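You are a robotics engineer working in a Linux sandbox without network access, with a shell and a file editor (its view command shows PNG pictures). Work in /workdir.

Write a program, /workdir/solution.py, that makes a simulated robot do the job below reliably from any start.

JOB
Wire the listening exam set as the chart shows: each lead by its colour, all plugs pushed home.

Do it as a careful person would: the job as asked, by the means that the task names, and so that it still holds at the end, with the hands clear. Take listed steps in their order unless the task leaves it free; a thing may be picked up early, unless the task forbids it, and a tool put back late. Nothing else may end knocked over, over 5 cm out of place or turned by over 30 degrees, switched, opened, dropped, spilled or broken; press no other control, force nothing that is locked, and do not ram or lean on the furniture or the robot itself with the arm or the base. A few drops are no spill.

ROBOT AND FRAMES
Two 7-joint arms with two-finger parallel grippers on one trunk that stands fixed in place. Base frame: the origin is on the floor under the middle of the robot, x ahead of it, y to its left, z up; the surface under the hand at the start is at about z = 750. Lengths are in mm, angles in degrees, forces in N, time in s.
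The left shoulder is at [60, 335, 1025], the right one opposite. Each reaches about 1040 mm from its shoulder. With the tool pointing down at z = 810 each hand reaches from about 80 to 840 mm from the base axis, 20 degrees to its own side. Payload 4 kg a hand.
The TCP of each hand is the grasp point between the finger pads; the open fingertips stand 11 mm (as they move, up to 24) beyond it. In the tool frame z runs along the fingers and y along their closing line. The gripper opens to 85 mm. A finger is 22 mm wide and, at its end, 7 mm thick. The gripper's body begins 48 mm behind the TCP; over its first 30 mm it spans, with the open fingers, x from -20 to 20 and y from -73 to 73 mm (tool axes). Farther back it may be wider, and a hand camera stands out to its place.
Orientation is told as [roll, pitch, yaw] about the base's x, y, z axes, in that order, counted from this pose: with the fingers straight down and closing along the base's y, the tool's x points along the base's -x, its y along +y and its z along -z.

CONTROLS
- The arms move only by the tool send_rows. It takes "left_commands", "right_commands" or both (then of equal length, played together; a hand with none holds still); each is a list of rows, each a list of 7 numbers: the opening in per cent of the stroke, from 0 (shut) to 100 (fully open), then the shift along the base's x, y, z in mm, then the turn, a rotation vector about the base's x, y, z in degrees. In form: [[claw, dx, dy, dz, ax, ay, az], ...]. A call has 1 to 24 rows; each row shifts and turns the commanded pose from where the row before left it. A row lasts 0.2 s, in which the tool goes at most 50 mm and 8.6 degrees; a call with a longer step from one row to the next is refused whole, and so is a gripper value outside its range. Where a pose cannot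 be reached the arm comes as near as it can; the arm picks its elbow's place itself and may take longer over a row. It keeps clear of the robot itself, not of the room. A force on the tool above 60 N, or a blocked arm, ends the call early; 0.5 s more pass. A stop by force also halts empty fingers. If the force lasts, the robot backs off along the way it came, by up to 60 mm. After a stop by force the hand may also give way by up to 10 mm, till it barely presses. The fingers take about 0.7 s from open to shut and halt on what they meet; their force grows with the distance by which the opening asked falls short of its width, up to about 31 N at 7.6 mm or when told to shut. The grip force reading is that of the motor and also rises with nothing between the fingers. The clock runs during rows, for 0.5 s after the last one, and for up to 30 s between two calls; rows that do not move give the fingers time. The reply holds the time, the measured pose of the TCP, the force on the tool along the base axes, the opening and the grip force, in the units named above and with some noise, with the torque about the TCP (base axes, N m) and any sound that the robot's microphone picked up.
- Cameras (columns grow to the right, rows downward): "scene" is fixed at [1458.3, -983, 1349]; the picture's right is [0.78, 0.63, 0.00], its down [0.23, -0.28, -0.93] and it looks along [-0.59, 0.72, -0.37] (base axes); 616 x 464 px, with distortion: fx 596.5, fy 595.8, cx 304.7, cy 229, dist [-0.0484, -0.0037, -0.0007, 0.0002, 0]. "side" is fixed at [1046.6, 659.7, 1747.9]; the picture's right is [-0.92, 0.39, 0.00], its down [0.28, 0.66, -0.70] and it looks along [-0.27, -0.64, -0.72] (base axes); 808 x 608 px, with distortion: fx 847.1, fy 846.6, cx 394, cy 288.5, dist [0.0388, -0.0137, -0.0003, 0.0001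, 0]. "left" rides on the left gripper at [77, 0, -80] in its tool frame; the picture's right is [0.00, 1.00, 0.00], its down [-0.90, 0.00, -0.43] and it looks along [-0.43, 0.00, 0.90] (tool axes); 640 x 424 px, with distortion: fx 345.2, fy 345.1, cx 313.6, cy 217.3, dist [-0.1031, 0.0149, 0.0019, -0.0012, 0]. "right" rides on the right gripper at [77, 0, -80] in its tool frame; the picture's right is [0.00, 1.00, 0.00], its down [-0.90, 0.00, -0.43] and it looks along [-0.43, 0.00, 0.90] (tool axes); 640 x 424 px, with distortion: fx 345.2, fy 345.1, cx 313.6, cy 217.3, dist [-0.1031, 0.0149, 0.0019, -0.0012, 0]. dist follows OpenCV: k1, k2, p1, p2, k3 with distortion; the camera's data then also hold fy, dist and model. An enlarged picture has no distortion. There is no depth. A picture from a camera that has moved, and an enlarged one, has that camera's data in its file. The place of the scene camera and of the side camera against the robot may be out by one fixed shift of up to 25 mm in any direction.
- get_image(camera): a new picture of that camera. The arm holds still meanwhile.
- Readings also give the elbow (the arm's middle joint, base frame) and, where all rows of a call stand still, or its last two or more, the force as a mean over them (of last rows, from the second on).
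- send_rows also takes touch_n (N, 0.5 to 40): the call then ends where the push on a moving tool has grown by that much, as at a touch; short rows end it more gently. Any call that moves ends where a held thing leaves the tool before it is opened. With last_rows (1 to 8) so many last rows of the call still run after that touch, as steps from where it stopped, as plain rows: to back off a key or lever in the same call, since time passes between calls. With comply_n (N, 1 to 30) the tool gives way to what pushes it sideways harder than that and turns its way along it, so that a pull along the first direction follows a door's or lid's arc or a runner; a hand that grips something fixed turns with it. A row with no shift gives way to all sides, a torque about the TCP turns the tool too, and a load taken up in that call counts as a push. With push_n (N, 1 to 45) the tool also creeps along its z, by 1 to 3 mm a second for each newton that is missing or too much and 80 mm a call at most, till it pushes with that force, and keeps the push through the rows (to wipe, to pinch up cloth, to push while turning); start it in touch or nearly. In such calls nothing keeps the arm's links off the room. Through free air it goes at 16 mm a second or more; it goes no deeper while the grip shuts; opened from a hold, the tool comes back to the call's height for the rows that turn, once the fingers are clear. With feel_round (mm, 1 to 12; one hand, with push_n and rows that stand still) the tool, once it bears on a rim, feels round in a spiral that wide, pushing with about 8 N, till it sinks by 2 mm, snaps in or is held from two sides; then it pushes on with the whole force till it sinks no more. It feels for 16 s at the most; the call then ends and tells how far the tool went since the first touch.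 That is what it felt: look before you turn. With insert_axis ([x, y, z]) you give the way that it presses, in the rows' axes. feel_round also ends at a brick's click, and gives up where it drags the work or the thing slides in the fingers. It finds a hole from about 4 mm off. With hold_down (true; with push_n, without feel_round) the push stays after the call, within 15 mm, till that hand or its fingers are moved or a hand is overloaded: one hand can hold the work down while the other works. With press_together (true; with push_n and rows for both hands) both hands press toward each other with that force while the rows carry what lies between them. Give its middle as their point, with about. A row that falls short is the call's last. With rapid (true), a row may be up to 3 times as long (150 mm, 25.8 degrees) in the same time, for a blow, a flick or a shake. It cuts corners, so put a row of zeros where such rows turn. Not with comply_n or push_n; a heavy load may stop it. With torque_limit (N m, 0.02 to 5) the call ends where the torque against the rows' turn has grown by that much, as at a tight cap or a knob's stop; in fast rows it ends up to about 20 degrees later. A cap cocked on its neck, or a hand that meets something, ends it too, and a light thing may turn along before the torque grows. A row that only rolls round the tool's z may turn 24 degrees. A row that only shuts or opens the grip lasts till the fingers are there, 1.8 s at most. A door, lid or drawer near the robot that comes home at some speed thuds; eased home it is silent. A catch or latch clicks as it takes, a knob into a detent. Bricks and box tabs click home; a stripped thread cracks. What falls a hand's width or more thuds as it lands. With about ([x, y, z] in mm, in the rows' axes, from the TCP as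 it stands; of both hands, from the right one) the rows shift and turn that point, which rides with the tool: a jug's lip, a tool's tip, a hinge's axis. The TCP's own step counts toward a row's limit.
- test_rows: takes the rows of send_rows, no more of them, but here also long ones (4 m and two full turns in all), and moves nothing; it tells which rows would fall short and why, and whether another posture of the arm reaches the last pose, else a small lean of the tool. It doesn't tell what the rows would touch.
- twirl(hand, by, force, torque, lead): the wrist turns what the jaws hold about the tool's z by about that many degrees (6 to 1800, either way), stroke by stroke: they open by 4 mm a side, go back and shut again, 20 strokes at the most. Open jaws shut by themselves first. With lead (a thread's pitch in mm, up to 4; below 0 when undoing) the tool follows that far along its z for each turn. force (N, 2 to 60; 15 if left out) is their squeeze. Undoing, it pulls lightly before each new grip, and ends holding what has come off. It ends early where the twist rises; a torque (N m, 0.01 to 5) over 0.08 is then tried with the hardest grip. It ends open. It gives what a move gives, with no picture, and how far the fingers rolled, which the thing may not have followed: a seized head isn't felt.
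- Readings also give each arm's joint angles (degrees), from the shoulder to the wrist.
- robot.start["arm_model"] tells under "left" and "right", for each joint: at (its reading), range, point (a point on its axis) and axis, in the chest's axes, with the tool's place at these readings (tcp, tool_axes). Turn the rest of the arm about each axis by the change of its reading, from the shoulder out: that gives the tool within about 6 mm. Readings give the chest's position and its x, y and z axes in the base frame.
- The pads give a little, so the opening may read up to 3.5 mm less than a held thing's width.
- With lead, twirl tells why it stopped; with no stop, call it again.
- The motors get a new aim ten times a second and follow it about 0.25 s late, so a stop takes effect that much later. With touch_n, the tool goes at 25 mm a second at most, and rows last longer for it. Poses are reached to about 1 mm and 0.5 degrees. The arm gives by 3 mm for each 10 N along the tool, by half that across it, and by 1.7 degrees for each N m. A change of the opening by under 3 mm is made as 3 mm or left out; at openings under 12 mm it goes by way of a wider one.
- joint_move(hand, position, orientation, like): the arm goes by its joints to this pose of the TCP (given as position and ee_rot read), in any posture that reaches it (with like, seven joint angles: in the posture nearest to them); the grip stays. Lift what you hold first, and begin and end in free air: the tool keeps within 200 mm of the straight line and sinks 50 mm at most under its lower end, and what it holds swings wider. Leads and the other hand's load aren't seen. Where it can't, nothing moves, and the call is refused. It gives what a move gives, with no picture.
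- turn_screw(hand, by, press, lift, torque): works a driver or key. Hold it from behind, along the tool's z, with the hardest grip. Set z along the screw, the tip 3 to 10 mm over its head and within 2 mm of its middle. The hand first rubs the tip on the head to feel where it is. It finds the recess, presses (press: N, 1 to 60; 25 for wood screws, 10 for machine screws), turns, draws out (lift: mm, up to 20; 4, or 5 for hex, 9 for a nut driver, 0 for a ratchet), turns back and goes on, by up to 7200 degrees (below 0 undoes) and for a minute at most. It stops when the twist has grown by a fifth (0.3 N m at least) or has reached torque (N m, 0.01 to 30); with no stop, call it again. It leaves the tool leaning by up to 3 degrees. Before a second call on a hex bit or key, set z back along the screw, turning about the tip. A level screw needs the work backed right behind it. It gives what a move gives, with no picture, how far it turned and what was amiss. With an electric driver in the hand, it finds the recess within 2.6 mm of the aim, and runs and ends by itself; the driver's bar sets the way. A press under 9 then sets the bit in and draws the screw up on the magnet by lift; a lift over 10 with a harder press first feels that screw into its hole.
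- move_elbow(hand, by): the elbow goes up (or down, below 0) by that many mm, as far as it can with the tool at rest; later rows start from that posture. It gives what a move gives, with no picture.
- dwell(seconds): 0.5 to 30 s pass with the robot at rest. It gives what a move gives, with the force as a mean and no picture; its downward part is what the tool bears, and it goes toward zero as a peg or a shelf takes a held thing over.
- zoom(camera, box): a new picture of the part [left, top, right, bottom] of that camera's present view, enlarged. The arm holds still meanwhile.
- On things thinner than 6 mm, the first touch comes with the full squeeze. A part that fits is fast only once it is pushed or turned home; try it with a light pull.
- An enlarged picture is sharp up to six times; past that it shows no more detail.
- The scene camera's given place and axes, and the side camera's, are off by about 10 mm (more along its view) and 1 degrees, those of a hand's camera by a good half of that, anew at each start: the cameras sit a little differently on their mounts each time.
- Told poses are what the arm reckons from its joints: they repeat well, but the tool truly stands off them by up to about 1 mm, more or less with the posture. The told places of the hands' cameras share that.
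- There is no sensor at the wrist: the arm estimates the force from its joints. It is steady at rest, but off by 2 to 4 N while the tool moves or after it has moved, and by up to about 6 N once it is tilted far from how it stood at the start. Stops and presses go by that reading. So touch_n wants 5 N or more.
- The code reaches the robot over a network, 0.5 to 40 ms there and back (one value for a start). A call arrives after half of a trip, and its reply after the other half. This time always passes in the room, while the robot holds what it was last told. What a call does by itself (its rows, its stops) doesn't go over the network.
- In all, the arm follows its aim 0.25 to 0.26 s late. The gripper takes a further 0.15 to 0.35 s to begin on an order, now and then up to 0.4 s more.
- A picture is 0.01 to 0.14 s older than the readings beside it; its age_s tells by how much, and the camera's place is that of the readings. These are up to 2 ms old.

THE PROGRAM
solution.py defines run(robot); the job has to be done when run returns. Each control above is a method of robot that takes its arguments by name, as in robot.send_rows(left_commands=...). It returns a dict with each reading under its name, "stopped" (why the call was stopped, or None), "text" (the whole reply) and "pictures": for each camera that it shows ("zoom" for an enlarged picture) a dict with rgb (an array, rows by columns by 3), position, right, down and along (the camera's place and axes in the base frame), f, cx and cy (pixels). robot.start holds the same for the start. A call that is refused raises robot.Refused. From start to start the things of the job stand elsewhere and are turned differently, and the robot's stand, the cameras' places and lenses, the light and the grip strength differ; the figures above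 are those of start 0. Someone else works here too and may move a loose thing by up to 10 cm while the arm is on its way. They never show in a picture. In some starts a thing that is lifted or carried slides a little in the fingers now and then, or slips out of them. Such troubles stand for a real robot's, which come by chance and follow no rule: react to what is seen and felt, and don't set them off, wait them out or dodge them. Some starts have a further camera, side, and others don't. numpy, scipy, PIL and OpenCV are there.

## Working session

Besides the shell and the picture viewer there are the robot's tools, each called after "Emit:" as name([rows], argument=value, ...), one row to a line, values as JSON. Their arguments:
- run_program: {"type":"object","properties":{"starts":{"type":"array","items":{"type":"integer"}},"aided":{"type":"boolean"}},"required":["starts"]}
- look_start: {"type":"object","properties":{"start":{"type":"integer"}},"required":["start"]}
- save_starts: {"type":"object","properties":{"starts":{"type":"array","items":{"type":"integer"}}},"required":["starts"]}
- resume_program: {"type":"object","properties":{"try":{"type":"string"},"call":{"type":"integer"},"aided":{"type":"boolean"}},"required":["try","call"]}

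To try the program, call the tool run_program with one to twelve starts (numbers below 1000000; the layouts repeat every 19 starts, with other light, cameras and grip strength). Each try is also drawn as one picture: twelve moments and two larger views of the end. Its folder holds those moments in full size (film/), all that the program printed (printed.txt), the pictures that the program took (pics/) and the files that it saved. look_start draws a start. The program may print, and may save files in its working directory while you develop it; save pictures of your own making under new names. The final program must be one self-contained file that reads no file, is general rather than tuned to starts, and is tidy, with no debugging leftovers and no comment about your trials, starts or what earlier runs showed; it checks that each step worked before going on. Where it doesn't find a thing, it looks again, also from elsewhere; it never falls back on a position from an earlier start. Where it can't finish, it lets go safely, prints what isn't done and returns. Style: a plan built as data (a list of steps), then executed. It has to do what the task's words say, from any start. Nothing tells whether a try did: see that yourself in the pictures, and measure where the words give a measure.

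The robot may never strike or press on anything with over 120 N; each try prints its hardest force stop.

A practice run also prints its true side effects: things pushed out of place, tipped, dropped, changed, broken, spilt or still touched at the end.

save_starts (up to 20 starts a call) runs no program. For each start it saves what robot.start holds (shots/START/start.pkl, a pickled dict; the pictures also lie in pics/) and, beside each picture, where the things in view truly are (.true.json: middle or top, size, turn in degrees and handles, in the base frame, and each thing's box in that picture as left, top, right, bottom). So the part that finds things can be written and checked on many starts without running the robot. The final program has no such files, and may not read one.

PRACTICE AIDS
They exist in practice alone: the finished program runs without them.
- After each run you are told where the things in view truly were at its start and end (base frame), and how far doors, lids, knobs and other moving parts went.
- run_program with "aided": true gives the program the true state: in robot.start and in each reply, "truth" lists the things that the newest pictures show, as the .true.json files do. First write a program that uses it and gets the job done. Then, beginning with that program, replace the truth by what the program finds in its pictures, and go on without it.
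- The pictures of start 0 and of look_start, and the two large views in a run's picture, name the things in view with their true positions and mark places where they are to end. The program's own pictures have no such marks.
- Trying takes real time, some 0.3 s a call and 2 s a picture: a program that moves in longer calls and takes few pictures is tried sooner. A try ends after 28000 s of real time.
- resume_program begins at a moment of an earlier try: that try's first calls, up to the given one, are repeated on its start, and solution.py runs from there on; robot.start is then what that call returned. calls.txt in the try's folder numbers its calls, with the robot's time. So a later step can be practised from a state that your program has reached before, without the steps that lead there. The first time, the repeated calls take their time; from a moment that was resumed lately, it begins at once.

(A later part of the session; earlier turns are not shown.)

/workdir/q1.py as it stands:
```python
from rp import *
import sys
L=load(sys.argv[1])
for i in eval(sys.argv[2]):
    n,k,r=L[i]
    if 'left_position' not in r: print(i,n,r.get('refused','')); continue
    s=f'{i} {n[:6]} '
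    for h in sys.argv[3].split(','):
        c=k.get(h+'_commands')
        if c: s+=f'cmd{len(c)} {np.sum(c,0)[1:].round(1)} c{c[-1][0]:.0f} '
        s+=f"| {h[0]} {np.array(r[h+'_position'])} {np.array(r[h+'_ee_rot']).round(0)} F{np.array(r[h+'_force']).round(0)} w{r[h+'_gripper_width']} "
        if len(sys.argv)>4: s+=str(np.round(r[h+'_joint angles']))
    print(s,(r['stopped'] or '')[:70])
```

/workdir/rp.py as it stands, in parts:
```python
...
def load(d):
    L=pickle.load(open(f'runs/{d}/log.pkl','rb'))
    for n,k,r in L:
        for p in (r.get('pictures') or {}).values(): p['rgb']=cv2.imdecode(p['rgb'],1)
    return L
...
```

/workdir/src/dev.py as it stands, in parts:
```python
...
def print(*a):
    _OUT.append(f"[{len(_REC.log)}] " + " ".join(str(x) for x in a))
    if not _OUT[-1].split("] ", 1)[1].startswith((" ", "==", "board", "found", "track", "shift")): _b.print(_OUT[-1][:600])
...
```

```bash
cd /workdir; cat runs/015_start39/dbg.txt | cut -c1-260
```

```text
[1] == unfold the arms 0.0
[4] == find the board 17.3
[32] board [ 578.1 -100.6  791. ] -0.0 [-0.8  0.7  0.1] {'left': array([ 3.8, -0.1, 12.3,  0.1,  0.4,  0. ]), 'right': array([-0.6, -4.3, -3.5,  0.1,  0.3, -0.3])}
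[32] == find the leads 40.8
[36] found {'grey': [(749, 105, 764, 90, 0.71), (744, -326, 762, -91, 0.66)], 'red': [(648, 131, 763, 90, 0.68), (643, -300, 762, -91, 0.65)], 'yellow': [(816, 94, 764, 89, 0.73), (811, -336, 764, -90, 0.65)], 'green': [(715, 140, 762, 89, 0.66), (711, -291, 7
[36] == plug in the red lead 50.5
[40] track [ 577.9 -100.3  791. ] 0.1 9 set()
[45]  hover right [ 0.2 -0.1 -0.6] 761.3 0.4 0.7 0
[46]  hover left [-0.9 -0.3 -1.1] 761.6 1.0 0.7 0
[48]  down ('right', array([0.5, 0.1, 0.5]), np.float64(2.0)) ('left', array([ 0.2, -0.4,  0.6]), np.float64(0.8))
[57]  held right [-22.9   0.5  21.8] -2.1 0.7 14.0
[60]  socket DESK A True [-0.1 -1.2  0. ]
[73]  slide -4:0 -1:0 2:-0 3:1 5:2 8:1 10:2 12:1 13:3 13:6 14:7 17:7
[76]  plugged DESK A [13.8 -0.5 -1.4] 0.6 0.5 0.6
[82]  held left [-22.3   0.4  19.5] -1.5 0.7 14.0
[85]  socket AMPLIFIER 1 True [-0.   0.1  0. ]
[97]  slide -2:0 -0:-2 2:-2 3:-1 6:-1 8:-1 10:-0 11:1 12:4 13:6 17:3
[100]  plugged AMPLIFIER 1 [13.3 -0.5 -0.5] -0.5 0.4 0.7
[100] == push home at AMPLIFIER 1 121.3
[106]  plugged AMPLIFIER 1 [13.4 -1.2 -0.6] -0.8 0.8 0.7
[127]  push 1 9.4 [-16.1   5.7  40.5] 0:0 1:-1 2:-0 3:2 3:5 4:6 5:9 5:13 6:15 6:18 6:17 7:17 9:15 11:16 13:14 15:14
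[132]  plugged AMPLIFIER 1 [ 0.6 -1.  -0.2] -0.6 0.9 0.6
[132] == push home at DESK A 152.5
[138]  plugged DESK A [13.4 -0.3 -2.4] 0.5 3.0 0.6
[161]  push 1 10.5 [-10.    7.1  29.7] 0:0 2:2 2:5 4:6 6:6 6:8 7:9 7:13 8:15 8:16 8:18 9:19 9:21 9:19 13:14 15:15 17:14 18:15
[167]  plugged DESK A [-3.2 -1.2 -1.8] 0.3 1.8 0.5
[167] shift green [  -1.5 -140.    -0. ] 140.0
[174]  hover right [ 0.3  0.1 -0.7] 761.1 0.4 0.6 0
[175]  hover left [-0.1 -0.7 -0.4] 761.7 1.2 0.6 0
[177]  down ('right', array([-0.1,  0.1,  0.2]), np.float64(0.9)) ('left', array([-0. ,  0.1,  0.4]), np.float64(-2.0))
[184] == plug in the white lead 205.2
[190] track [ 578.3 -100.6  791. ] 0.1 8 set()
[195]  hover right [-0.2  0.4 -0.9] 763.4 0.6 0.7 0
[196]  hover left [-0.8 -0.5 -3.4] 761.6 -0.3 0.7 0
[198]  down ('right', array([-0.3,  1.1,  0.2]), np.float64(0.8)) ('left', array([-0.9,  0. ,  0.7]), np.float64(-1.0))
[207]  held right [-23.1   0.5  20.1] -2.9 0.7 14.0
[210]  socket AMPLIFIER 5 True [ 0.4 -0.5  0. ]
[223]  slide -4:0 -0:-0 2:-0 3:0 7:-0 8:0 10:1 11:3 12:5 13:6 15:7 17:7
[226]  plugged AMPLIFIER 5 [13.8 -0.6  0.4] -0.1 2.0 0.7
[232]  held left [-22.3   0.8  20.6] -0.7 0.6 13.7
[235]  socket DESK E True [0.3 0.1 0. ]
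[247]  slide -3:0 -0:-0 1:-2 4:0 6:-2 8:-2 9:-2 11:1 13:4 16:5 17:4
[250]  plugged DESK E [14.   0.2 -0.4] -0.0 0.3 0.6
[250] == push home at AMPLIFIER 5 269.0
[256]  plugged AMPLIFIER 5 [14.6 -0.5  0.7] 0.3 0.8 0.8
[278]  push 1 9.4 [-18.7   5.2  39.4] 0:0 2:-1 4:-1 5:-1 5:2 6:4 7:5 8:7 8:9 8:11 9:13 11:14 13:14 15:15 16:16 18:16 18:15
[283]  plugged AMPLIFIER 5 [ 0.9 -0.7  0.6] 1.0 0.3 0.6
[283] == push home at DESK E 298.6
[289]  plugged DESK E [13.9  0.1 -0.2] -0.8 1.1 0.7
[308]  push 1 10.1 [-17.8  -6.6  36.2] 0:0 1:1 3:0 4:4 5:5 5:6 6:6 7:10 7:12 8:13 12:14 13:14 15:14 18:13
[313]  plugged DESK E [-0.1  0.1 -0.4] -0.6 0.0 0.5
[313] == plug in the green lead 328.8
[319] track [ 577.7 -100.8  791. ] 0.0 7 set()
[324]  hover right [-1.  -0.9 -6.1] 754.9 -4.6 0.6 0
[325]  hover left [ 0.  -1.1 -0. ] 761.0 -0.0 0.6 4
[327]  down ('right', array([0.1, 0. , 0.3]), np.float64(1.3)) ('left', array([-0.2,  0.4,  0. ]), np.float64(-2.9))
[336]  held right [-23.7   0.7  23. ] 1.9 0.7 13.7
[339]  socket AMPLIFIER 3 True [ 0.3 -0.2  0. ]
[351]  slide -3:0 -1:-1 1:0 3:0 5:-0 7:1 7:6 12:1 12:6 12:8 12:13
[354]  plugged AMPLIFIER 3 [16.6 -0.1  1.2] 0.2 3.9 0.5
[360]  held left [-22.2   0.6  20.3] -1.3 0.6 14.0
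[363]  socket DESK C True [0.2 0.6 0. ]
[377]  slide -3:0 -1:1 1:1 3:-0 6:1 8:-1 10:-1 11:-0 12:2 13:4 14:6 16:8 18:8
[380]  plugged DESK C [12.9  0.9 -1.2] 0.4 1.6 0.6
[380] == push home at AMPLIFIER 3 393.6
[386]  plugged AMPLIFIER 3 [24.7  0.3 -4.1] 0.9 6.1 0.7
[442]  push 0 9.4 [-16.4   5.6  39.2] 0:0 1:-1 4:1 4:4 4:5 5:9 4:10 4:14 5:18 5:18 4:18 5:18 5:21 5:23 5:20 5:21 5:23 5:23 5:24 5:21 5:25 5:26 5:26 5:27 5:26 5:26 5:31 5:30 5:29 5:26 5:28 5:27 5:29 5:27 5:27 5:27 5:29 5:28 5:28 5:28 5:28 5:28 5:25 5:28 5:29 5:
[447]  plugged AMPLIFIER 3 [18.7  1.2 -8. ] 1.9 -6.2 0.5
[447] push home at AMPLIFIER 3: the plug in AMPLIFIER 3 did not snap home
[449] == push home at AMPLIFIER 3 452.2
[453]  plugged AMPLIFIER 3 [24.8  1.5 -3.8] 3.4 6.0 0.7
[509]  push 0 10.5 [-17.3   5.1  38.8] 0:0 2:-0 4:1 5:4 5:7 5:8 5:12 5:14 5:16 5:18 5:19 5:19 5:21 5:21 5:19 5:22 5:22 5:23 5:24 5:24 5:25 5:26 5:28 5:25 5:27 5:28 5:27 5:29 5:28 5:27 5:29 5:28 5:28 5:26 5:30 5:29 5:27 5:26 5:29 5:29 5:28 5:27 5:27 5:29 5:29 5
[514]  plugged AMPLIFIER 3 [13.9 -4.7 -5.5] 3.2 -14.5 0.5
[514] push home at AMPLIFIER 3: the plug in AMPLIFIER 3 did not snap home
[516] == push home at AMPLIFIER 3 507.0
[520]  plugged AMPLIFIER 3 [7.2 4.2 0.2] 7.6 -1.3 0.5
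[542]  push 0 10.1 [-16.3   4.5  39.7] 0:0 1:-1 4:1 5:1 7:2 8:2 10:3 13:-0 15:-1 17:-1 19:-1 21:1 24:-1 25:-1 27:0 29:-0 31:0
[547]  plugged AMPLIFIER 3 [-0.8 -1.1 -0.8] 7.5 -0.3 0.5
[547] push home at AMPLIFIER 3: the plug in AMPLIFIER 3 did not snap home
[549] == push home at DESK C 538.8
[553]  plugged DESK C [12.2  0.7 -2.2] 0.2 2.7 0.6
[570]  push 1 10.1 [-13.7  -3.9  36.5] 0:0 1:2 2:5 3:6 4:8 5:10 5:11 6:14 8:12 10:14 12:13 15:14
[575]  plugged DESK C [-1.   0.4 -2.2] 0.7 0.6 0.4
[575] == plug in the grey lead 563.1
[581] track [ 577.4 -100.6  791. ] 0.1 5 set()
[586]  hover right [0.2 0.4 0.2] 761.8 0.8 0.7 0
[587]  hover left [-0.  -0.5 -2.5] 761.5 -0.1 0.7 2
[589]  down ('right', array([-0.1,  0.3,  0.1]), np.float64(1.3)) ('left', array([-0.7, -0.4,  0.1]), np.float64(-0.6))
[598]  held right [-20.9   0.4  19.4] 0.1 0.6 14.0
[601]  socket PLAYER OUT True [-0.1 -0.7  0. ]
[613]  slide -3:0 -1:-0 1:-0 4:1 5:1 8:1 9:2 11:4 13:4 15:4 17:5
[616]  plugged PLAYER OUT [13.  -0.9 -0.5] -0.0 -0.8 0.6
[622]  held left [-22.4   0.5  20. ] -0.0 0.7 14.0
[625]  socket AMPLIFIER IN True [-0.5  0.4  0. ]
[638]  slide -3:0 -1:1 1:-0 4:-1 6:-1 8:-2 10:-1 11:2 11:3 12:7 16:6 18:5
[641]  plugged AMPLIFIER IN [12.7  0.6 -0. ] 0.9 -0.8 0.7
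[641] == push home at PLAYER OUT 623.9
[647]  plugged PLAYER OUT [11.8 -1.1 -1.2] -0.5 1.9 0.5
[664]  push 1 9.4 [-18.   10.4  37.2] 0:0 2:-1 3:2 3:4 4:6 5:8 5:11 6:11 10:11 11:10 13:12 15:11
[669]  plugged PLAYER OUT [ 0.5 -0.7 -0.2] -1.1 -0.3 0.5
[669] == push home at AMPLIFIER IN 651.7
[675]  plugged AMPLIFIER IN [13.  -0.1  0.2] 0.7 0.1 0.7
[697]  push 1 7.4 [-13.    5.7  37.2] 0:0 1:0 3:1 4:3 4:6 5:7 5:10 5:13 5:18 6:18 6:16 7:19 7:19 11:13 13:13 15:13 17:13
[702]  plugged AMPLIFIER IN [-0.  -0.5  0.2] 0.6 0.4 0.6
[702] == plug in the blue lead 684.1
[708] track [ 578.2 -100.5  791. ] 0.2 3 set()
[713]  hover right [ 0.2  0.4 -0. ] 761.6 0.3 0.7 0
[714]  hover left [-0.1 -0.2 -1.4] 760.6 0.7 0.7 7
[716]  down ('right', array([ 0.3, -0.4, -0.6]), np.float64(1.2)) ('left', array([-0.4, -0.6,  0.6]), np.float64(-1.3))
[725]  held right [-23.7   0.6  21.2] -4.7 0.7 14.0
[728]  socket AMPLIFIER 4 True [-0.6 -0.5  0. ]
[741]  slide -3:0 -0:-1 2:-0 3:-1 6:1 8:0 11:1 12:2 12:6 12:10 12:12 14:14
[744]  plugged AMPLIFIER 4 [18.5 -0.1 -2.4] 0.6 5.6 0.7
[750]  held left [-22.7   0.5  20. ] -0.9 0.7 14.0
[753]  socket DESK D True [-2.7  0.4  0. ]
[767]  slide -3:0 -1:2 1:2 3:1 6:0 8:1 10:1 11:3 12:5 13:8 13:10 15:11 19:11
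[770]  plugged DESK D [ 8.6  0.5 -1.3] 0.8 1.1 0.7
[770] == push home at AMPLIFIER 4 745.8
[776]  plugged AMPLIFIER 4 [17.3  0.1 -2.3] 0.8 5.4 0.7
[806]  push 1 9.4 [-15.4   2.3  36.5] 0:0 1:-0 3:1 4:4 5:5 6:5 8:5 9:6 10:7 12:8 13:11 13:12 13:14 14:17 14:18 14:18 14:18 14:22 14:21 14:20 14:20 17:17 20:18 22:18 24:18
[811]  plugged AMPLIFIER 4 [-3.   0.1  0.1] 1.2 -0.1 0.6
[811] == push home at DESK D 782.3
[817]  plugged DESK D [12.2  0.7 -1.6] 0.5 2.2 0.6
[840]  push 1 10.1 [-14.9  -6.5  36.9] 0:0 1:0 3:2 3:4 4:4 5:7 5:9 5:13 6:14 6:17 6:18 7:17 7:21 7:19 12:13 13:13 15:15 16:15
[845]  plugged DESK D [-2.7  0.5 -1.9] 1.0 1.4 0.5
[845] == plug in the yellow lead 812.6
[851] track [ 574.9 -100.4  791. ] 0.6 2 set()
[856]  hover right [ 1.   0.5 -0.4] 763.4 0.4 0.7 5
[857]  hover left [ 1.   0.  -2.9] 761.1 -0.2 0.7 14
[859]  down ('right', array([-0.5, -0.1,  0.1]), np.float64(0.5)) ('left', array([ 0. , -1.2,  0. ]), np.float64(-1.5))
[868]  held right [-23.2   0.5  21.7] -2.5 0.7 14.0
[871]  socket DESK B True [-0.4 -0.3  0. ]
[885]  slide -4:0 -1:-1 1:-1 4:-0 5:0 8:-0 9:1 11:1 12:4 12:6 14:8 16:8 19:7
[888]  plugged DESK B [11.8 -1.4  0.7] 0.5 -3.3 0.6
[894]  held left [-22.9   0.6  21.1] -0.8 0.8 13.7
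[897]  socket AMPLIFIER 2 True [-2.1  0.2  0. ]
[912]  slide -3:0 -0:1 2:2 4:2 6:2 8:3 11:2 11:3 12:7 12:9 13:12 14:16
[915]  plugged AMPLIFIER 2 [15.3 -0.2 -0.5] 0.2 -0.4 0.7
[915] == push home at AMPLIFIER 2 880.0
[921]  plugged AMPLIFIER 2 [17.8 -0.7  1.2] 0.2 -3.1 0.7
[949]  push 1 10.1 [-13.1   4.3  37.6] 0:0 2:1 3:0 6:1 6:3 6:7 9:4 11:5 12:8 12:9 12:11 13:15 13:16 14:19 14:18 14:18 14:18 14:19 15:22 17:17 19:19 21:16 23:17
[954]  plugged AMPLIFIER 2 [-0.8 -1.   0.1] 0.1 0.5 0.6
[954] == push home at DESK B 916.3
[960]  plugged DESK B [13.2 -0.8 -0. ] 1.9 -1.0 0.6
[989]  push 1 9.4 [-15.2   8.4  34.9] 0:0 2:0 4:0 5:3 5:6 8:6 8:7 11:7 11:9 11:13 12:15 12:18 12:19 12:17 13:18 13:19 13:21 13:19 13:23 14:19 17:17 19:15 21:17 22:17
[995]  plugged DESK B [-4.8 -1.  -0.2] 0.2 -0.1 0.5
[995] == withdraw 955.3
[998] not done: {'AMPLIFIER 3'}
```

```bash
cd /workdir; cat runs/015_start44/dbg.txt | cut -c1-260
```

```text
[1] == unfold the arms 0.0
[4] == find the board 17.2
[32] board [577.8 -50.7 791. ] 0.0 [0.1 0.  0.1] {'left': array([-1.7, -2. ,  4.3, -0. , -0.6,  0.1]), 'right': array([ 1.9, -1.7, -2.4, -0.1,  0. , -0.7])}
[32] == find the leads 43.7
[36] found {'grey': [(744, 154, 763, 90, 0.7), (744, -276, 762, -90, 0.68)], 'red': [(643, 179, 763, 91, 0.68), (642, -251, 761, -90, 0.67)], 'yellow': [(811, 144, 765, 91, 0.72), (811, -285, 764, -90, 0.66)], 'green': [(710, -241, 762, -90, 0.66), (710, 189, 
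[36] == plug in the red lead 53.5
[40] track [577.6 -51.  791. ] 0.0 9 set()
[45]  hover right [ 0.3  0.7 -0. ] 761.3 0.2 0.7 0
[46]  hover left [-0.8  0.1 -0.9] 761.8 0.9 0.7 0
[48]  down ('right', array([ 0.2,  0.4, -0.5]), np.float64(0.8)) ('left', array([ 0. , -0.4, -0.3]), np.float64(-0.1))
[57]  held right [-23.4   0.5  20.8] -1.7 0.7 13.9
[60]  socket DESK A True [-0.6  0.3  0. ]
[72]  slide -3:0 -1:0 2:0 3:0 5:2 7:2 10:1 12:1 13:3 13:5 16:4
[75]  plugged DESK A [13.2  1.  -1.4] 0.5 1.1 0.6
[81]  held left [-25.1   0.9  20.3] -6.3 0.7 13.5
[84]  socket AMPLIFIER 1 True [0.5 0.  0. ]
[97]  slide -3:0 -0:-1 1:-1 4:-1 6:-1 8:-2 8:1 12:1 12:5 12:9 12:12 12:15
[100]  plugged AMPLIFIER 1 [20.8 -1.6 -2.8] -3.9 8.1 0.7
[100] == push home at AMPLIFIER 1 129.5
[106]  plugged AMPLIFIER 1 [20.9 -1.5 -2.4] -3.5 6.9 0.7
[139]  push 0 9.2 [ 4.1 -1.9  4.2] 0:0 -22:5 -18:1 -17:1 -15:1 -13:2 -10:2 -9:1 -7:2 -5:1 -3:2 -1:1 2:2 4:2 5:2 7:2 9:2 11:2 13:1 15:1 17:1 20:0 21:2 23:1 26:2 28:1 29:2 31:2
[144]  plugged AMPLIFIER 1 [1.7 1.6 0.1] 3.9 -1.4 0.4
[144] push home at AMPLIFIER 1: the plug in AMPLIFIER 1 did not snap home
[146] == push home at AMPLIFIER 1 172.4
[150]  plugged AMPLIFIER 1 [ 5.4 -0.5  1.3] 1.1 -1.8 0.3
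[150] push home at AMPLIFIER 1: the plug did not stay in AMPLIFIER 1
[152] == push home at AMPLIFIER 1 177.5
[152] == push home at DESK A 177.5
[156]  plugged DESK A [11.5 -0.  -2.5] -0.3 3.7 0.6
[175]  push 1 9.9 [-15.6   7.1  37.5] 0:0 2:1 3:4 4:4 5:5 6:7 7:8 7:9 8:14 10:12 11:13 13:13 16:13 17:13
[181]  plugged DESK A [-4.4 -0.3 -2.1] -0.2 1.7 0.5
[181] shift green [  -0.1 -140.    -0. ] 140.0
[188]  hover right [ 0.6 -0.  -0.6] 761.0 0.5 0.6 0
[189]  hover left [-0.1  0.1 -0.2] 762.0 1.0 0.6 0
[191]  down ('right', array([ 0.8, -0.7,  1.2]), np.float64(2.8)) ('left', array([0.4, 0.3, 0.7]), np.float64(1.6))
[198] == plug in the white lead 229.0
[204] track [577.2 -51.3 791. ] -0.3 9 set()
[209]  hover right [-0.   0.6 -0.5] 764.1 0.3 0.7 0
[210]  hover left [-1.3 -0.2 -3.7] 761.6 -0.4 0.7 0
[212]  down ('right', array([-0.3, -0. , -0. ]), np.float64(-0.6)) ('left', array([ 0.8,  0.2, -0.8]), np.float64(2.0))
[221]  held right [-22.6   0.7  27.5] 13.8 0.7 13.9
[224]  socket AMPLIFIER 5 True [-0.2 -0.1  0. ]
[237]  slide -3:0 -1:1 1:0 3:1 6:1 8:2 9:1 12:4 13:5 13:8 13:12
[240]  plugged AMPLIFIER 5 [15.  -0.  -0.4] -0.4 -0.4 0.7
[246]  held left [-23.7   0.8  19.4] -3.9 0.6 13.5
[249]  socket DESK E True [-0.1 -0.1  0. ]
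[261]  slide -3:0 -1:1 1:1 3:2 5:3 8:2 10:2 12:3 13:5 13:7 14:12
[264]  plugged DESK E [18.4 -0.2  0.1] -0.9 -0.8 0.6
[264] == push home at AMPLIFIER 5 296.1
[270]  plugged AMPLIFIER 5 [17.6 -0.3  0.8] 0.3 -1.0 0.7
[291]  push 1 9.9 [-17.9   0.8  39.9] 0:0 2:0 3:2 3:4 4:5 6:5 8:4 9:7 9:9 10:11 11:13 11:14 14:14 15:14 17:15 19:15
[296]  plugged AMPLIFIER 5 [0.9 0.1 0.3] 0.5 0.7 0.6
[296] == push home at DESK E 326.0
[302]  plugged DESK E [18.5 -0.2 -0.3] -1.6 1.0 0.6
[325]  push 1 10.6 [-18.   -7.4  40. ] 0:0 2:0 4:0 5:4 6:6 7:7 9:6 10:6 12:8 12:10 13:12 14:14 15:14 17:15 20:15 21:15 22:16 24:16
[331]  plugged DESK E [-0.8 -0.2 -0.2] -0.0 0.1 0.5
[331] == plug in the green lead 357.3
[337] track [576.8 -51.3 791. ] -0.2 8 set()
[342]  hover right [-0.5  0.6 -5.7] 755.3 -4.8 0.6 0
[343]  hover left [-3.3  0.7 -0.7] 760.3 0.2 0.6 0
[345]  down ('right', array([1.1, 0.5, 0.4]), np.float64(0.2)) ('left', array([-0.1, -0.6,  0.6]), np.float64(0.7))
[354]  held right [-23.1   0.6  22.2] 2.5 0.7 13.5
[357]  socket AMPLIFIER 3 True [-0.1  0.1  0. ]
[370]  slide -3:0 -1:-0 1:0 4:0 5:2 8:1 10:1 11:2 11:7 11:10 11:15 12:15
[373]  plugged AMPLIFIER 3 [18.9 -1.6 -2.4] -4.3 6.0 0.7
[379]  held left [-23.2   0.7  20.4] -1.2 0.7 13.5
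[382]  socket DESK C True [-1.2 -0.3  0. ]
[393]  slide -3:0 -1:-0 2:-1 4:-1 6:-1 8:-1 10:-1 11:-0 14:1 16:2
[396]  plugged DESK C [13.4 -0.1 -1.4] -0.2 1.5 0.6
[396] == push home at AMPLIFIER 3 420.4
[402]  plugged AMPLIFIER 3 [23.8 -1.4 -2.6] -2.7 2.4 0.7
[458]  push 0 9.6 [-18.6   1.5  38.5] 0:0 2:0 4:1 4:4 5:7 5:9 5:12 5:14 5:17 5:19 5:19 5:20 5:19 5:19 5:21 5:18 5:20 5:23 5:24 5:24 5:24 5:25 5:28 5:27 5:26 5:28 5:28 5:30 5:26 5:28 5:29 5:29 5:26 5:30 5:27 5:29 5:29 5:27 5:28 5:28 5:29 5:27 5:27 5:28 5:29 5:2
[463]  plugged AMPLIFIER 3 [21.1 -0.8 -6.9] 1.8 -7.3 0.5
[463] push home at AMPLIFIER 3: the plug in AMPLIFIER 3 did not snap home
[465] == push home at AMPLIFIER 3 478.6
[469]  plugged AMPLIFIER 3 [23.6 -0.6 -4.4] -0.6 6.6 0.7
[525]  push 0 8.9 [-13.2   2.6  39.3] 0:0 2:-0 3:-2 4:1 5:4 5:7 5:10 5:14 5:16 5:17 5:17 5:20 5:20 5:21 5:21 5:24 5:23 5:24 5:24 5:24 5:25 5:28 5:25 5:28 5:28 5:28 5:28 5:28 5:28 5:29 5:27 5:28 5:29 5:27 5:28 5:29 5:26 5:29 5:28 5:28 5:27 5:28 5:28 5:28 5:27 5
[530]  plugged AMPLIFIER 3 [22.9  0.7 -4.3] 2.0 9.3 0.6
[530] push home at AMPLIFIER 3: the plug in AMPLIFIER 3 did not snap home
[532] == push home at AMPLIFIER 3 534.8
[536]  plugged AMPLIFIER 3 [23.5  0.9 -4.1] 1.8 5.3 0.7
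[592]  push 0 9.6 [-19.3  -0.1  36.5] 0:0 1:0 3:2 4:3 4:7 5:7 5:10 5:13 5:15 5:18 5:18 5:17 5:19 5:23 5:21 5:20 5:23 5:20 5:24 5:24 5:24 5:24 5:22 5:27 5:26 5:26 5:27 5:26 5:29 5:29 5:28 5:26 5:29 5:27 5:30 5:28 5:27 5:29 5:29 5:27 5:29 5:29 5:29 5:28 5:28 5:2
[597]  plugged AMPLIFIER 3 [20.9 -0.7 -6. ] -1.8 -6.5 0.5
[597] push home at AMPLIFIER 3: the plug in AMPLIFIER 3 did not snap home
[599] == push home at DESK C 590.5
[603]  plugged DESK C [12.7  0.5 -1.8] -0.2 2.5 0.7
[621]  push 1 9.9 [-18.9  -5.7  36.8] 0:0 1:0 2:3 4:4 5:4 6:8 7:9 8:10 9:10 12:10 14:10 16:10 17:10
[626]  plugged DESK C [-2.9 -0.  -0.4] -0.7 2.7 0.5
[626] == plug in the grey lead 617.3
[632] track [576.  -51.4 791. ] -0.1 6 set()
[637]  hover right [0.2 0.7 0.5] 762.4 0.5 0.7 0
[638]  hover left [ 0.  -0.2 -0.9] 761.7 -0.3 0.7 0
[640]  down ('right', array([0.3, 0. , 0.5]), np.float64(-0.5)) ('left', array([-0.5,  0.5, -0.4]), np.float64(1.9))
[649]  held right [-21.9   0.8  21.2] -0.4 0.6 13.9
[652]  socket PLAYER OUT True [0.  0.2 0. ]
[665]  slide -3:0 -1:1 2:0 4:-0 5:1 8:1 10:1 11:4 12:6 12:8 15:5 18:6
[668]  plugged PLAYER OUT [13.5 -0.2  0. ] 0.1 -1.5 0.6
[674]  held left [-21.8   0.8  19.7] -0.3 0.7 13.9
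[677]  socket AMPLIFIER IN True [-0.  -0.3  0. ]
[689]  slide -3:0 -1:0 1:0 4:1 6:1 8:1 10:2 11:4 12:6 13:8 17:4
[692]  plugged AMPLIFIER IN [12.6 -0.1 -0.7] 0.1 2.1 0.7
[692] == push home at PLAYER OUT 679.0
[698]  plugged PLAYER OUT [12.  -0.1 -0.8] -0.7 1.4 0.5
[718]  push 1 9.6 [-14.6   5.2  36.8] 0:0 1:1 3:2 3:5 3:9 4:10 4:14 5:15 5:16 5:19 6:17 8:16 10:15 12:15 15:14
[723]  plugged PLAYER OUT [-1.6  0.  -0.7] -0.4 1.2 0.5
[723] == push home at AMPLIFIER IN 709.4
[729]  plugged AMPLIFIER IN [13.8  0.3 -0.1] 0.3 0.4 0.7
[748]  push 1 8.9 [-16.7   4.1  36.7] 0:0 2:0 4:-1 4:2 5:4 6:6 6:8 7:10 7:11 8:15 11:12 13:11 16:12 18:11
[753]  plugged AMPLIFIER IN [0.2 0.1 0.2] 0.6 0.4 0.6
[753] == plug in the blue lead 738.2
[759] track [576.  -51.1 791. ] -0.1 4 set()
[764]  hover right [0.1 0.6 1. ] 761.4 0.2 0.7 0
[765]  hover left [-0.4  0.2 -1. ] 760.7 0.4 0.7 3
[767]  down ('right', array([-0.5, -0.3,  0.1]), np.float64(1.0)) ('left', array([-0.1, -0.8,  0.4]), np.float64(0.8))
[776]  held right [-22.9   0.4  21. ] -2.1 0.7 13.9
[779]  socket AMPLIFIER 4 True [-0.4 -0.2  0. ]
[792]  slide -3:0 -1:1 1:-0 3:0 6:0 8:-1 10:-1 12:2 13:3 13:6 14:10 18:6
[795]  plugged AMPLIFIER 4 [12.8 -0.2 -0.6] -0.2 1.3 0.7
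[801]  held left [-21.8   0.7  18.9] -0.5 0.6 13.5
[804]  socket DESK D True [-0.  -0.3  0. ]
[816]  slide -2:0 -1:-0 1:-1 4:-1 6:-1 8:-1 10:-0 11:3 12:5 14:4 17:5
[819]  plugged DESK D [12.4 -0.2 -1.3] -0.5 2.2 0.7
[819] == push home at AMPLIFIER 4 799.5
[825]  plugged AMPLIFIER 4 [13.  -0.4 -0.5] 0.3 0.7 0.7
[850]  push 1 9.2 [-17.2   1.   39. ] 0:0 2:0 4:1 4:4 5:6 5:8 5:9 6:13 6:14 6:16 7:17 7:18 7:20 7:20 7:21 8:21 10:16 13:17 15:18 17:18
[855]  plugged AMPLIFIER 4 [ 0.1  0.1 -0.1] 0.4 0.3 0.6
[855] == push home at DESK D 833.3
[861]  plugged DESK D [13.  -0.1 -1.1] -0.5 1.1 0.7
[884]  push 1 7.6 [-17.5  -5.6  36.4] 0:0 1:0 2:1 3:5 4:7 4:9 5:10 6:13 6:16 6:17 7:17 7:18 7:21 9:15 10:18 12:18 15:16 16:16
[889]  plugged DESK D [-2.1 -0.6 -1.8] -0.2 1.9 0.5
[889] == plug in the yellow lead 866.8
[895] track [576.1 -51.3 791. ] -0.1 3 set()
[900]  hover right [ 1.4  0.3 -0.4] 763.3 0.5 0.7 5
[901]  hover left [ 1.  -0.1 -3.6] 761.4 -0.3 0.7 10
[903]  down ('right', array([0.5, 0.1, 0.2]), np.float64(-0.2)) ('left', array([-0.5,  0.1, -0.1]), np.float64(2.2))
[912]  held right [-23.5   0.5  22.3] -3.3 0.7 13.9
[915]  socket DESK B True [-0.  -0.1  0. ]
[927]  slide -3:0 0:1 1:2 4:2 6:2 8:3 10:2 12:3 12:5 13:9 14:13
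[930]  plugged DESK B [18.2  0.1 -0.8] 1.1 -1.0 0.6
[936]  held left [-22.5   0.7  20.2] -0.8 0.7 13.5
[939]  socket AMPLIFIER 2 True [-0.  -0.3  0. ]
[953]  slide -3:0 -2:-0 1:-1 3:-1 5:-0 7:-0 10:0 11:3 12:5 12:6 16:4
[956]  plugged AMPLIFIER 2 [15.1 -0.4 -0.1] -0.3 -0.0 0.7
[956] == push home at AMPLIFIER 2 928.2
[962]  plugged AMPLIFIER 2 [14.3 -0.2 -0.3] -0.0 2.4 0.7
[983]  push 1 9.6 [-13.7   3.1  38. ] 0:0 1:1 3:3 3:5 5:5 5:6 6:8 6:11 7:13 7:15 8:18 8:18 12:11 14:12 16:11 18:13
[988]  plugged AMPLIFIER 2 [-1.  -0.1 -0.2] 0.3 0.5 0.6
[988] == push home at DESK B 959.7
[994]  plugged DESK B [19.1  0.  -1.6] 1.8 2.7 0.6
[1029]  push 1 9.9 [-16.    5.2  37.5] 0:0 2:-1 4:1 4:4 5:5 6:7 7:8 9:7 11:8 11:11 11:12 12:14 12:16 13:19 13:19 13:18 13:21 13:20 13:22 13:22 13:23 14:24 14:24 14:25 14:28 16:21 18:22 20:22 21:22 23:23
[1034]  plugged DESK B [ 0.6  0.  -0.7] 0.6 -0.8 0.5
[1034] == withdraw 1001.6
[1037] not done: {'AMPLIFIER 1', 'AMPLIFIER 3'}
```

```bash
cd /workdir; python q1.py 015_start39 "range(338,353)" right; echo; python q1.py 015_start39 "range(727,743)" right; echo; python q1.py 015_start44 "range(83,99)" left; echo;  python q1.py 015_start44 "range(356,372)" right
```

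```text
338 zoom 
339 send_r cmd2 [-5.2 -0.3  0.  -0.1  0.1 -0.3] c0 | r [636.8 -64.5 815.1] [ -0.   0. 180.] F[ 1. -1.  2.] w13.7  
340 send_r cmd1 [-2.2 -0.   0.1  0.   0.   0. ] c0 | r [634.6 -64.7 814.7] [ -0.   0. 180.] F[ 1. -1.  0.] w13.7  
341 send_r cmd1 [-2.2  0.1  0.3  0.   0.   0. ] c0 | r [632.2 -63.9 815.4] [ -0.   0. 180.] F[ 1. -2.  1.] w13.7  
342 send_r cmd1 [-2.2 -0.4 -0.2  0.   0.   0. ] c0 | r [630.3 -64.7 816.3] [ -0.   0. 180.] F[ 1. -1. -1.] w13.7  
343 send_r cmd1 [-2.2 -0.   0.   0.   0.   0. ] c0 | r [628.2 -64.7 815.2] [ -0.   0. 180.] F[ 2. -0.  1.] w13.7  
344 send_r cmd1 [-2.2 -0.   0.   0.   0.   0. ] c0 | r [626.1 -65.  815.6] [ -0.   0. 180.] F[ 1. -0.  0.] w13.7  
345 send_r cmd1 [-2.2 -0.   0.   0.   0.   0. ] c0 | r [624.4 -65.  814.2] [ -0.   0. 180.] F[ 2. -1. -2.] w13.7  
346 send_r cmd1 [-2.2 -0.   0.   0.   0.   0. ] c0 | r [624.2 -65.1 814.5] [ -0.   1. 180.] F[ 7. -0. -2.] w13.7  
347 send_r cmd1 [-2.2 -0.   0.   0.   0.   0. ] c0 | r [619.4 -64.5 814.1] [ -0.   0. 180.] F[ 2.  0. -2.] w13.7  
348 send_r cmd1 [-2.2 -0.   0.   0.   0.   0. ] c0 | r [619.4 -64.6 814.2] [ -0.   0. 180.] F[ 7.  1. -3.] w13.7  
349 send_r cmd1 [-2.2 -0.   0.   0.   0.   0. ] c0 | r [619.4 -64.7 814.2] [ -0.   0. 180.] F[10.  2. -4.] w13.7  
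350 send_r cmd1 [-2.2 -0.   0.   0.   0.   0. ] c0 | r [619.2 -64.7 814.5] [ -0.   1. 180.] F[14.  2. -6.] w13.7  
351 send_r cmd1 [0. 0. 0. 0. 0. 0.] c25 | r [619.3 -64.7 814.2] [ -0.   1. 180.] F[ 0. -0.  1.] w21.4  
352 dwell | r [619.3 -64.7 814.2] [ -0.   1. 180.] F[ 0. -0.  1.] w21.4  

727 zoom 
728 send_r cmd2 [-6.3 -0.8  0.3  0.1  0.1 -0.2] c0 | r [633.8 -32.2 814.3] [   0.    5. -180.] F[ 1. -1.  1.] w14.0  
729 send_r cmd1 [-2.2  0.1 -0.1  0.   0.   0. ] c0 | r [632.4 -32.3 814.1] [   0.    5. -180.] F[ 1. -1. -0.] w14.0  
730 send_r cmd1 [-2.2  0.1  0.1  0.   0.   0. ] c0 | r [629.5 -32.4 813.5] [   0.    5. -180.] F[ 0. -2.  1.] w14.0  
731 send_r cmd1 [-2.2  0.2  0.4  0.   0.   0. ] c0 | r [627.2 -32.8 813.3] [   0.    5. -180.] F[ 1. -1.  1.] w14.0  
732 send_r cmd1 [-2.2 -0.   0.   0.   0.   0. ] c0 | r [625.8 -32.7 813.4] [   0.    5. -180.] F[-0. -2.  1.] w14.0  
733 send_r cmd1 [-2.2 -0.   0.   0.   0.   0. ] c0 | r [623.  -32.3 813.9] [   0.    5. -180.] F[ 2. -0. -0.] w14.0  
734 send_r cmd1 [-2.2 -0.   0.   0.   0.   0. ] c0 | r [621.2 -32.2 813.6] [   0.    5. -180.] F[1. 0. 1.] w14.0  
735 send_r cmd1 [-2.2 -0.   0.   0.   0.   0. ] c0 | r [618.5 -32.3 813.6] [   0.    5. -180.] F[2. 1. 1.] w14.0  
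736 send_r cmd1 [-2.2 -0.   0.   0.   0.   0. ] c0 | r [617.4 -32.2 813.6] [   0.    5. -180.] F[ 3.  1. -0.] w14.0  
737 send_r cmd1 [-2.2 -0.   0.   0.   0.   0. ] c0 | r [617.4 -32.2 813.7] [   0.    5. -180.] F[ 6.  2. -1.] w14.0  
738 send_r cmd1 [-2.2 -0.   0.   0.   0.   0. ] c0 | r [617.3 -32.3 813.7] [  -0.    5. -180.] F[11.  3. -2.] w14.0  
739 send_r cmd1 [-2.2 -0.   0.   0.   0.   0. ] c0 | r [617.2 -32.3 813.7] [  -0.    5. -180.] F[13.  4. -4.] w14.0  
740 send_r cmd1 [-2.2 -0.   0.   0.   0.   0. ] c0 | r [615.2 -32.2 813.5] [  -0.    6. -180.] F[15.  5. -4.] w14.0  
741 send_r cmd1 [0. 0. 0. 0. 0. 0.] c25 | r [615.2 -32.2 813.5] [  -0.    6. -180.] F[-0.  0.  1.] w21.4  
742 dwell | r [615.2 -32.2 813.5] [  -0.    6. -180.] F[-0.  0.  1.] w21.4  

83 zoom 
84 send_r cmd1 [-4.8  0.3  0.3 -0.3 -0.1  0.1] c0 | l [635.6 -78.4 814. ] [  0.   6. 180.] F[ 1. -2.  0.] w13.5  
85 send_r cmd1 [-2.2  0.1  0.1  0.   0.   0. ] c0 | l [634.  -78.3 814.1] [  0.   6. 180.] F[ 1. -2.  0.] w13.5  
86 send_r cmd1 [-2.2  0.1 -0.   0.   0.   0. ] c0 | l [630.9 -78.3 814.5] [  0.   6. 180.] F[ 0. -2.  1.] w13.5  
87 send_r cmd1 [-2.2  0.1 -0.2  0.   0.   0. ] c0 | l [629.5 -78.4 814.6] [  0.   6. 180.] F[ 0. -1.  1.] w13.5  
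88 send_r cmd1 [-2.2 -0.   0.   0.   0.   0. ] c0 | l [626.5 -78.2 814.7] [  0.   6. 180.] F[ 0. -0.  1.] w13.5  
89 send_r cmd1 [-2.2 -0.   0.   0.   0.   0. ] c0 | l [625.1 -78.6 814.5] [  0.   6. 180.] F[-0.  0.  0.] w13.5  
90 send_r cmd1 [-2.2 -0.   0.   0.   0.   0. ] c0 | l [622.4 -78.2 814. ] [  0.   7. 180.] F[-1. -1. -2.] w13.5  
91 send_r cmd1 [-2.2 -0.   0.   0.   0.   0. ] c0 | l [622.3 -78.1 814.2] [   0.    7. -180.] F[ 2. -1. -3.] w13.5  
92 send_r cmd1 [-2.2 -0.   0.   0.   0.   0. ] c0 | l [618.8 -78.1 814.2] [   0.    7. -180.] F[ 2.  0. -2.] w13.5  
93 send_r cmd1 [-2.2 -0.   0.   0.   0.   0. ] c0 | l [618.7 -78.1 814.3] [   0.    7. -180.] F[ 6. -2. -3.] w13.5  
94 send_r cmd1 [-2.2 -0.   0.   0.   0.   0. ] c0 | l [618.7 -78.  814.3] [   0.    7. -180.] F[10. -2. -4.] w13.5  
95 send_r cmd1 [-2.2 -0.   0.   0.   0.   0. ] c0 | l [618.5 -78.  814.6] [   0.    7. -180.] F[13. -4. -6.] w13.5  
96 send_r cmd1 [-2.2 -0.   0.   0.   0.   0. ] c0 | l [618.2 -77.9 815.2] [   0.    8. -180.] F[16. -5. -5.] w13.5  
97 send_r cmd1 [0. 0. 0. 0. 0. 0.] c25 | l [618.  -78.1 813.9] [   0.    6. -180.] F[-1.  0.  2.] w21.4  
98 dwell | l [618.1 -77.8 813.9] [   0.    6. -180.] F[-1.  1.  2.] w21.4  

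356 zoom 
357 send_r cmd2 [-5.2 -0.1  0.2  0.1 -0.2  0.1] c0 | r [635.  -15.1 814.8] [  0.  -0. 180.] F[ 0.  1. -2.] w13.5  
358 send_r cmd1 [-2.2  0.2 -0.3  0.   0.   0. ] c0 | r [632.6 -15.5 813.9] [ -0.   0. 180.] F[ 1.  1. -1.] w13.5  
359 send_r cmd1 [-2.2  0.3  0.4  0.   0.   0. ] c0 | r [630.5 -14.3 814.3] [ -0.   0. 180.] F[1. 0. 1.] w13.5  
360 send_r cmd1 [-2.2 -0.3  0.2  0.   0.   0. ] c0 | r [628.5 -14.9 814.7] [ -0.   0. 180.] F[ 2. -0. -1.] w13.5  
361 send_r cmd1 [-2.2  0.   0.   0.   0.   0. ] c0 | r [625.6 -15.1 814.7] [ -0.   0. 180.] F[ 2.  0. -1.] w13.5  
362 send_r cmd1 [-2.2  0.   0.   0.   0.   0. ] c0 | r [624.7 -15.1 814.6] [ -0.   0. 180.] F[ 3.  0. -1.] w13.5  
363 send_r cmd1 [-2.2  0.   0.   0.   0.   0. ] c0 | r [621.6 -15.  813.5] [ -0.   0. 180.] F[ 2.  1. -2.] w13.5  
364 send_r cmd1 [-2.2  0.   0.   0.   0.   0. ] c0 | r [619.7 -15.1 813.4] [ -0.   0. 180.] F[ 3.  3. -4.] w13.5  
365 send_r cmd1 [-2.2  0.   0.   0.   0.   0. ] c0 | r [618.5 -15.1 813.6] [ -0.   0. 180.] F[ 3.  3. -5.] w13.5  
366 send_r cmd1 [-2.2  0.   0.   0.   0.   0. ] c0 | r [618.5 -15.1 813.6] [ -0.   0. 180.] F[ 8.  4. -6.] w13.5  
367 send_r cmd1 [-2.2  0.   0.   0.   0.   0. ] c0 | r [618.5 -15.1 813.7] [ -0.   1. 180.] F[11.  4. -7.] w13.5  
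368 send_r cmd1 [-2.2  0.   0.   0.   0.   0. ] c0 | r [618.3 -15.3 814.3] [ -0.   1. 180.] F[16.  4. -8.] w13.5  
369 send_r cmd1 [-2.2  0.   0.   0.   0.   0. ] c0 | r [616.9 -15.3 815. ] [ -0.   1. 180.] F[17.  5. -6.] w13.5  
370 send_r cmd1 [0. 0. 0. 0. 0. 0.] c25 | r [617.4 -15.2 813.7] [ -0.   1. 180.] F[0. 1. 0.] w21.4  
371 dwell | r [617.3 -15.3 813.4] [ -0.   1. 180.] F[0. 1. 0.] w21.4  
```

```bash
cd /workdir; python q1.py 015_start44 "range(104,116)" left,right; python - <<'E'
import pickle
L=pickle.load(open('runs/015_start44/log.pkl','rb'))
for i in (110,111,112,113): print(i,L[i][1], L[i][2]['text'][:1500]); print()
E
```

```text
104 dwell | l [560.7  86.5 874.3] [ 15.  -0. 180.] F[ 2. -2.  1.] w21.4 | r [622.7 -79.1 834.6] [  0.  -0. 180.] F[ 1.  1. -0.] w21.4  
105 zoom 
106 send_r | l [560.7  86.5 874.4] [ 15.  -0. 180.] F[ 2. -2.  1.] w21.4 cmd4 [ 20.5  -4.2 -31.6  -0.   -0.2   0.1] c25 | r [643.2 -83.9 802.2] [  0.  -0. 180.] F[ 2.  1. -0.] w21.4  
107 send_r | l [560.6  86.5 874.3] [ 15.  -0. 180.] F[ 2. -2.  1.] w21.4 cmd1 [0. 0. 0. 0. 0. 0.] c11 | r [643.1 -83.5 803. ] [ -0.   0. 180.] F[-0.  1. -0.] w9.2  
108 dwell | l [560.7  86.5 874.3] [ 15.  -0. 180.] F[ 2. -2.  2.] w21.4 | r [643.1 -83.4 802.9] [ -0.   0. 180.] F[-0.  1. -0.] w9.2  
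109 send_r cmd4 [  0.9 -80.3 -21.1   0.1  -0.2   0.1] c0 | l [562.5   6.1 852.9] [ 15.   0. 180.] F[ 2. -0.  2.] w0.0 | r [643.  -83.4 803. ] [ -0.   0. 180.] F[-0.  1. -0.] w9.2  
110 send_r cmd2 [  0.   0. -12.   0.   0.   0.] c0 | l [561.7   6.2 841.4] [ 15.   0. 180.] F[ 1. -2.  2.] w0.0 | r [643.1 -83.4 803. ] [ -0.   0. 180.] F[-0.  1. -0.] w9.2  
111 send_r cmd4 [0. 0. 0. 0. 0. 0.] c0 | l [564.6   7.3 839.4] [ 15.   0. 180.] F[-10.   2.  32.] w0.0 | r [642.7 -83.3 803.5] [ -0.   0. 180.] F[-0.  1. -0.] w9.2  
112 send_r | l [570.4   7.2 839.3] [ 16.   0. 180.] F[ 3. -3.  3.] w0.0 cmd1 [-2. -0.  0.  0.  0.  0.] c11 | r [664.5 -50.4 821.9] [ -4.   4. 180.] F[ 5. -2. -4.] w9.2  stopped in row 1 (left hand): the force on the tool passed its limit a
113 send_r | l [569.5   8.4 839.4] [ 16.   0. 180.] F[ 4. -2.  4.] w0.0 cmd1 [ -2.  -23.5 -13.5  -2.4   2.8   0. ] c11 | r [660.9 -70.3 809.4] [ -2.   2. 180.] F[ 1.  2. -1.] w9.2  
114 send_r | l [569.5   8.4 839.4] [ 16.   0. 180.] F[ 4. -2.  4.] w0.0 cmd1 [-2.  -8.7 -4.1 -1.3  1.1  0. ] c11 | r [659.3 -79.2 805.1] [ -1.   1. 180.] F[ 0.  1. -1.] w9.2  
115 send_r | l [569.5   8.4 839.3] [ 16.   0. 180.] F[ 4. -2.  4.] w0.0 cmd1 [-2.  -2.7 -1.  -0.4  0.6  0. ] c11 | r [657.6 -81.  804.5] [ -1.   0. 180.] F[ 0.  2. -0.] w9.2  
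110 {'left_commands': [[0.0, -0.0, -0.0, -6.0, 0.0, 0.0, 0.0], [0.0, -0.0, -0.0, -6.0, 0.0, 0.0, 0.0]]} clock: 142.5
left_position: [561.7, 6.2, 841.4]
left_ee_rot: [14.7, 0.0, 179.9]
left_force: [1.1, -1.8, 1.7]
left_wrist_torque: [0.51, 0.23, -0.12]
left_gripper_width: 0.0
left_grip_force: 20.6
left_joint angles: [21.5, 45.9, -8.1, 79.0, -9.7, 49.0, -20.7]
left_elbow: [343.0, 225.0, 1318.0]
right_position: [643.1, -83.4, 803.0]
right_ee_rot: [-0.4, 0.2, 179.9]
right_force: [-0.3, 0.9, -0.3]
right_wrist_torque: [-0.19, -0.07, 0.14]
right_gripper_width: 9.2
right_grip_force: 0.1
right_joint angles: [22.8, 56.7, 0.3, 60.5, -0.6, 62.6, -22.5]
right_elbow: [386.1, -198.9, 1255.9]
left joints allow a turn about the tool's z of: [240.0, -180.0]
chest position: [-0.3, -0.2, 1024.9]
chest axes: [[1.0, 0.0, 0.0], [0.0, 1.0, 0.0], [0.0, 0.0, 1.0]]

111 {'left_commands': [[0.0, 0.0, 0.0, 0.0, 0.0, 0.0, 0.0], [0.0, 0.0, 0.0, 0.0, 0.0, 0.0, 0.0], [0.0, 0.0, 0.0, 0.0, 0.0, 0.0, 0.0], [0.0, 0.0, 0.0, 0.0, 0.0, 0.0, 0.0]], 'push_n': 40, 'hold_down': True, 'insert_axis': [0.2999962874766707, 0.20000556867301164, -1.0]} clock: 143.8
left_position: [564.6, 7.3, 839.4]
left_ee_rot: [15.3, 0.1, 179.6]
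left_force: [-10.1, 1.6, 31.9]
left_mean force: [-4.89, 0.58, 19.42]
left_still pressing with: 40
left_wrist_torque: [0.4, 0.95, -0.18]
left_gripper_width: 0.0
left_grip_force: 20.2
left_joint angles: [20.7, 46.5, -8.6, 78.8, -10.1, 48.7, -19.6]
left_elbow: [347.0, 228.0, 1315.1]
right_position: [642.7, -83.3, 803.5]
right_ee_rot: [-0.4, 0.2, 179.9]
right_force: [-0.3, 1.0, -0.3]
right_mean force: [-0.25, 0.95, -0.34]
right_wrist_torque: [-0.21, -0.08, 0.14]
right_gripper_width: 9.2
right_grip_force: 0.0
right_joint angles: [22.8, 56.7, 0.3, 60.5, -0.6, 62.6, -22.5]
right_elbow: [386.1, -198.9, 1255.9]
left joints allow a turn about the tool's z of: [240.0, -190.0]
chest position: [-0.9, 0.0, 1024.7]
chest axes: [[1.0, 0.0, 0.0009], [0.0, 1.0, -0.0001], [-0.0009, 0.0001, 1.0]]

112 {'right_commands': [[11.0, -1.999999999655439, -3.7124716451652046e-05, 0.0, 0.0, 0.0, 0.0]]} clock: 144.9
left_position: [570.4, 7.2, 839.3]
left_ee_rot: [15.7, 0.3, 179.6]
left_force: [2.9, -3.1, 3.4]
left_wrist_torque: [0.35, 0.4, -0.2]
left_gripper_width: 0.0
left_grip_force: 0.1
left_joint angles: [20.2, 46.7, -8.8, 78.3, -10.2, 48.7, -19.1]
left_elbow: [349.1, 230.1, 1314.0]
right_position: [664.5, -50.4, 821.9]
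right_ee_rot: [-3.8, 4.2, 179.7]
right_force: [4.6, -2.0, -4.0]
right_wrist_torque: [0.25, 0.65, 0.2]
right_gripper_width: 9.2
right_grip_force: 0.2
right_joint angles: [23.8, 56.2, -0.3, 57.9, -1.6, 60.4, -23.5]
right_elbow: [382.0, -194.0, 1258.7]
right joints allow a turn about the tool's z of: [170.0, -220.0]
chest position: [0.6, -0.4, 1024.7]
chest axes: [[1.0, -0.0002, -0.0004], [0.0002, 1.0, 0.0002], [0.0004, -0.0002, 1.0]]
stops so far: 1, the hardest at 78 N
stopped in row 1 (left hand): the force on the tool passed its limit at 78 N (the readings are from after the stop); the commanded pose is now the measured one

113 {'right_commands': [[11.0, -1.9995637889766442, -23.499781791381913, -13.524999999999984, -2.3672174880269066, 2.809098628485107, 0.0]]} clock: 145.7
left_position: [569.5, 8.4, 839.4]
left_ee_rot: [15.7, 0.5, 179.7]
left_force: [3.9, -1.9, 3.9]
left_wrist_torque: [0.38, 0.47, -0.2]
left_gripper_width: 0.0
left_grip_force: 0.0
left_joint angles: [20.2, 46.5, -8.8, 78.6, -10.2, 48.4, -19.1]
left_elbow: [348.1, 229.9, 1314.9]
right_position: [660.9, -70.3, 809.4]
right_ee_rot: [-2.2, 1.7, 179.6]
right_force: [1.1, 1.5, -1.4]
right_wrist_torque: [-0.13, 0.26, 0.06]
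right_gripper_width: 9.2
right_grip_force: 0.0
right_joint angles: [22.5, 57.8, -0.2, 56.8, -1.4, 63.0, -22.4]
right_elbow: [391.0, -198.6, 1249.1]
right joints allow a turn about the tool's z of: [170.0, -220.0]
chest position: [0.1, -0.2, 1024.7]
chest axes: [[1.0, 0.0, 0.0001], [0.0, 1.0, 0.0], [-0.0001, 0.0, 1.0]]
stops so far: 1, the hardest at 78 N
```

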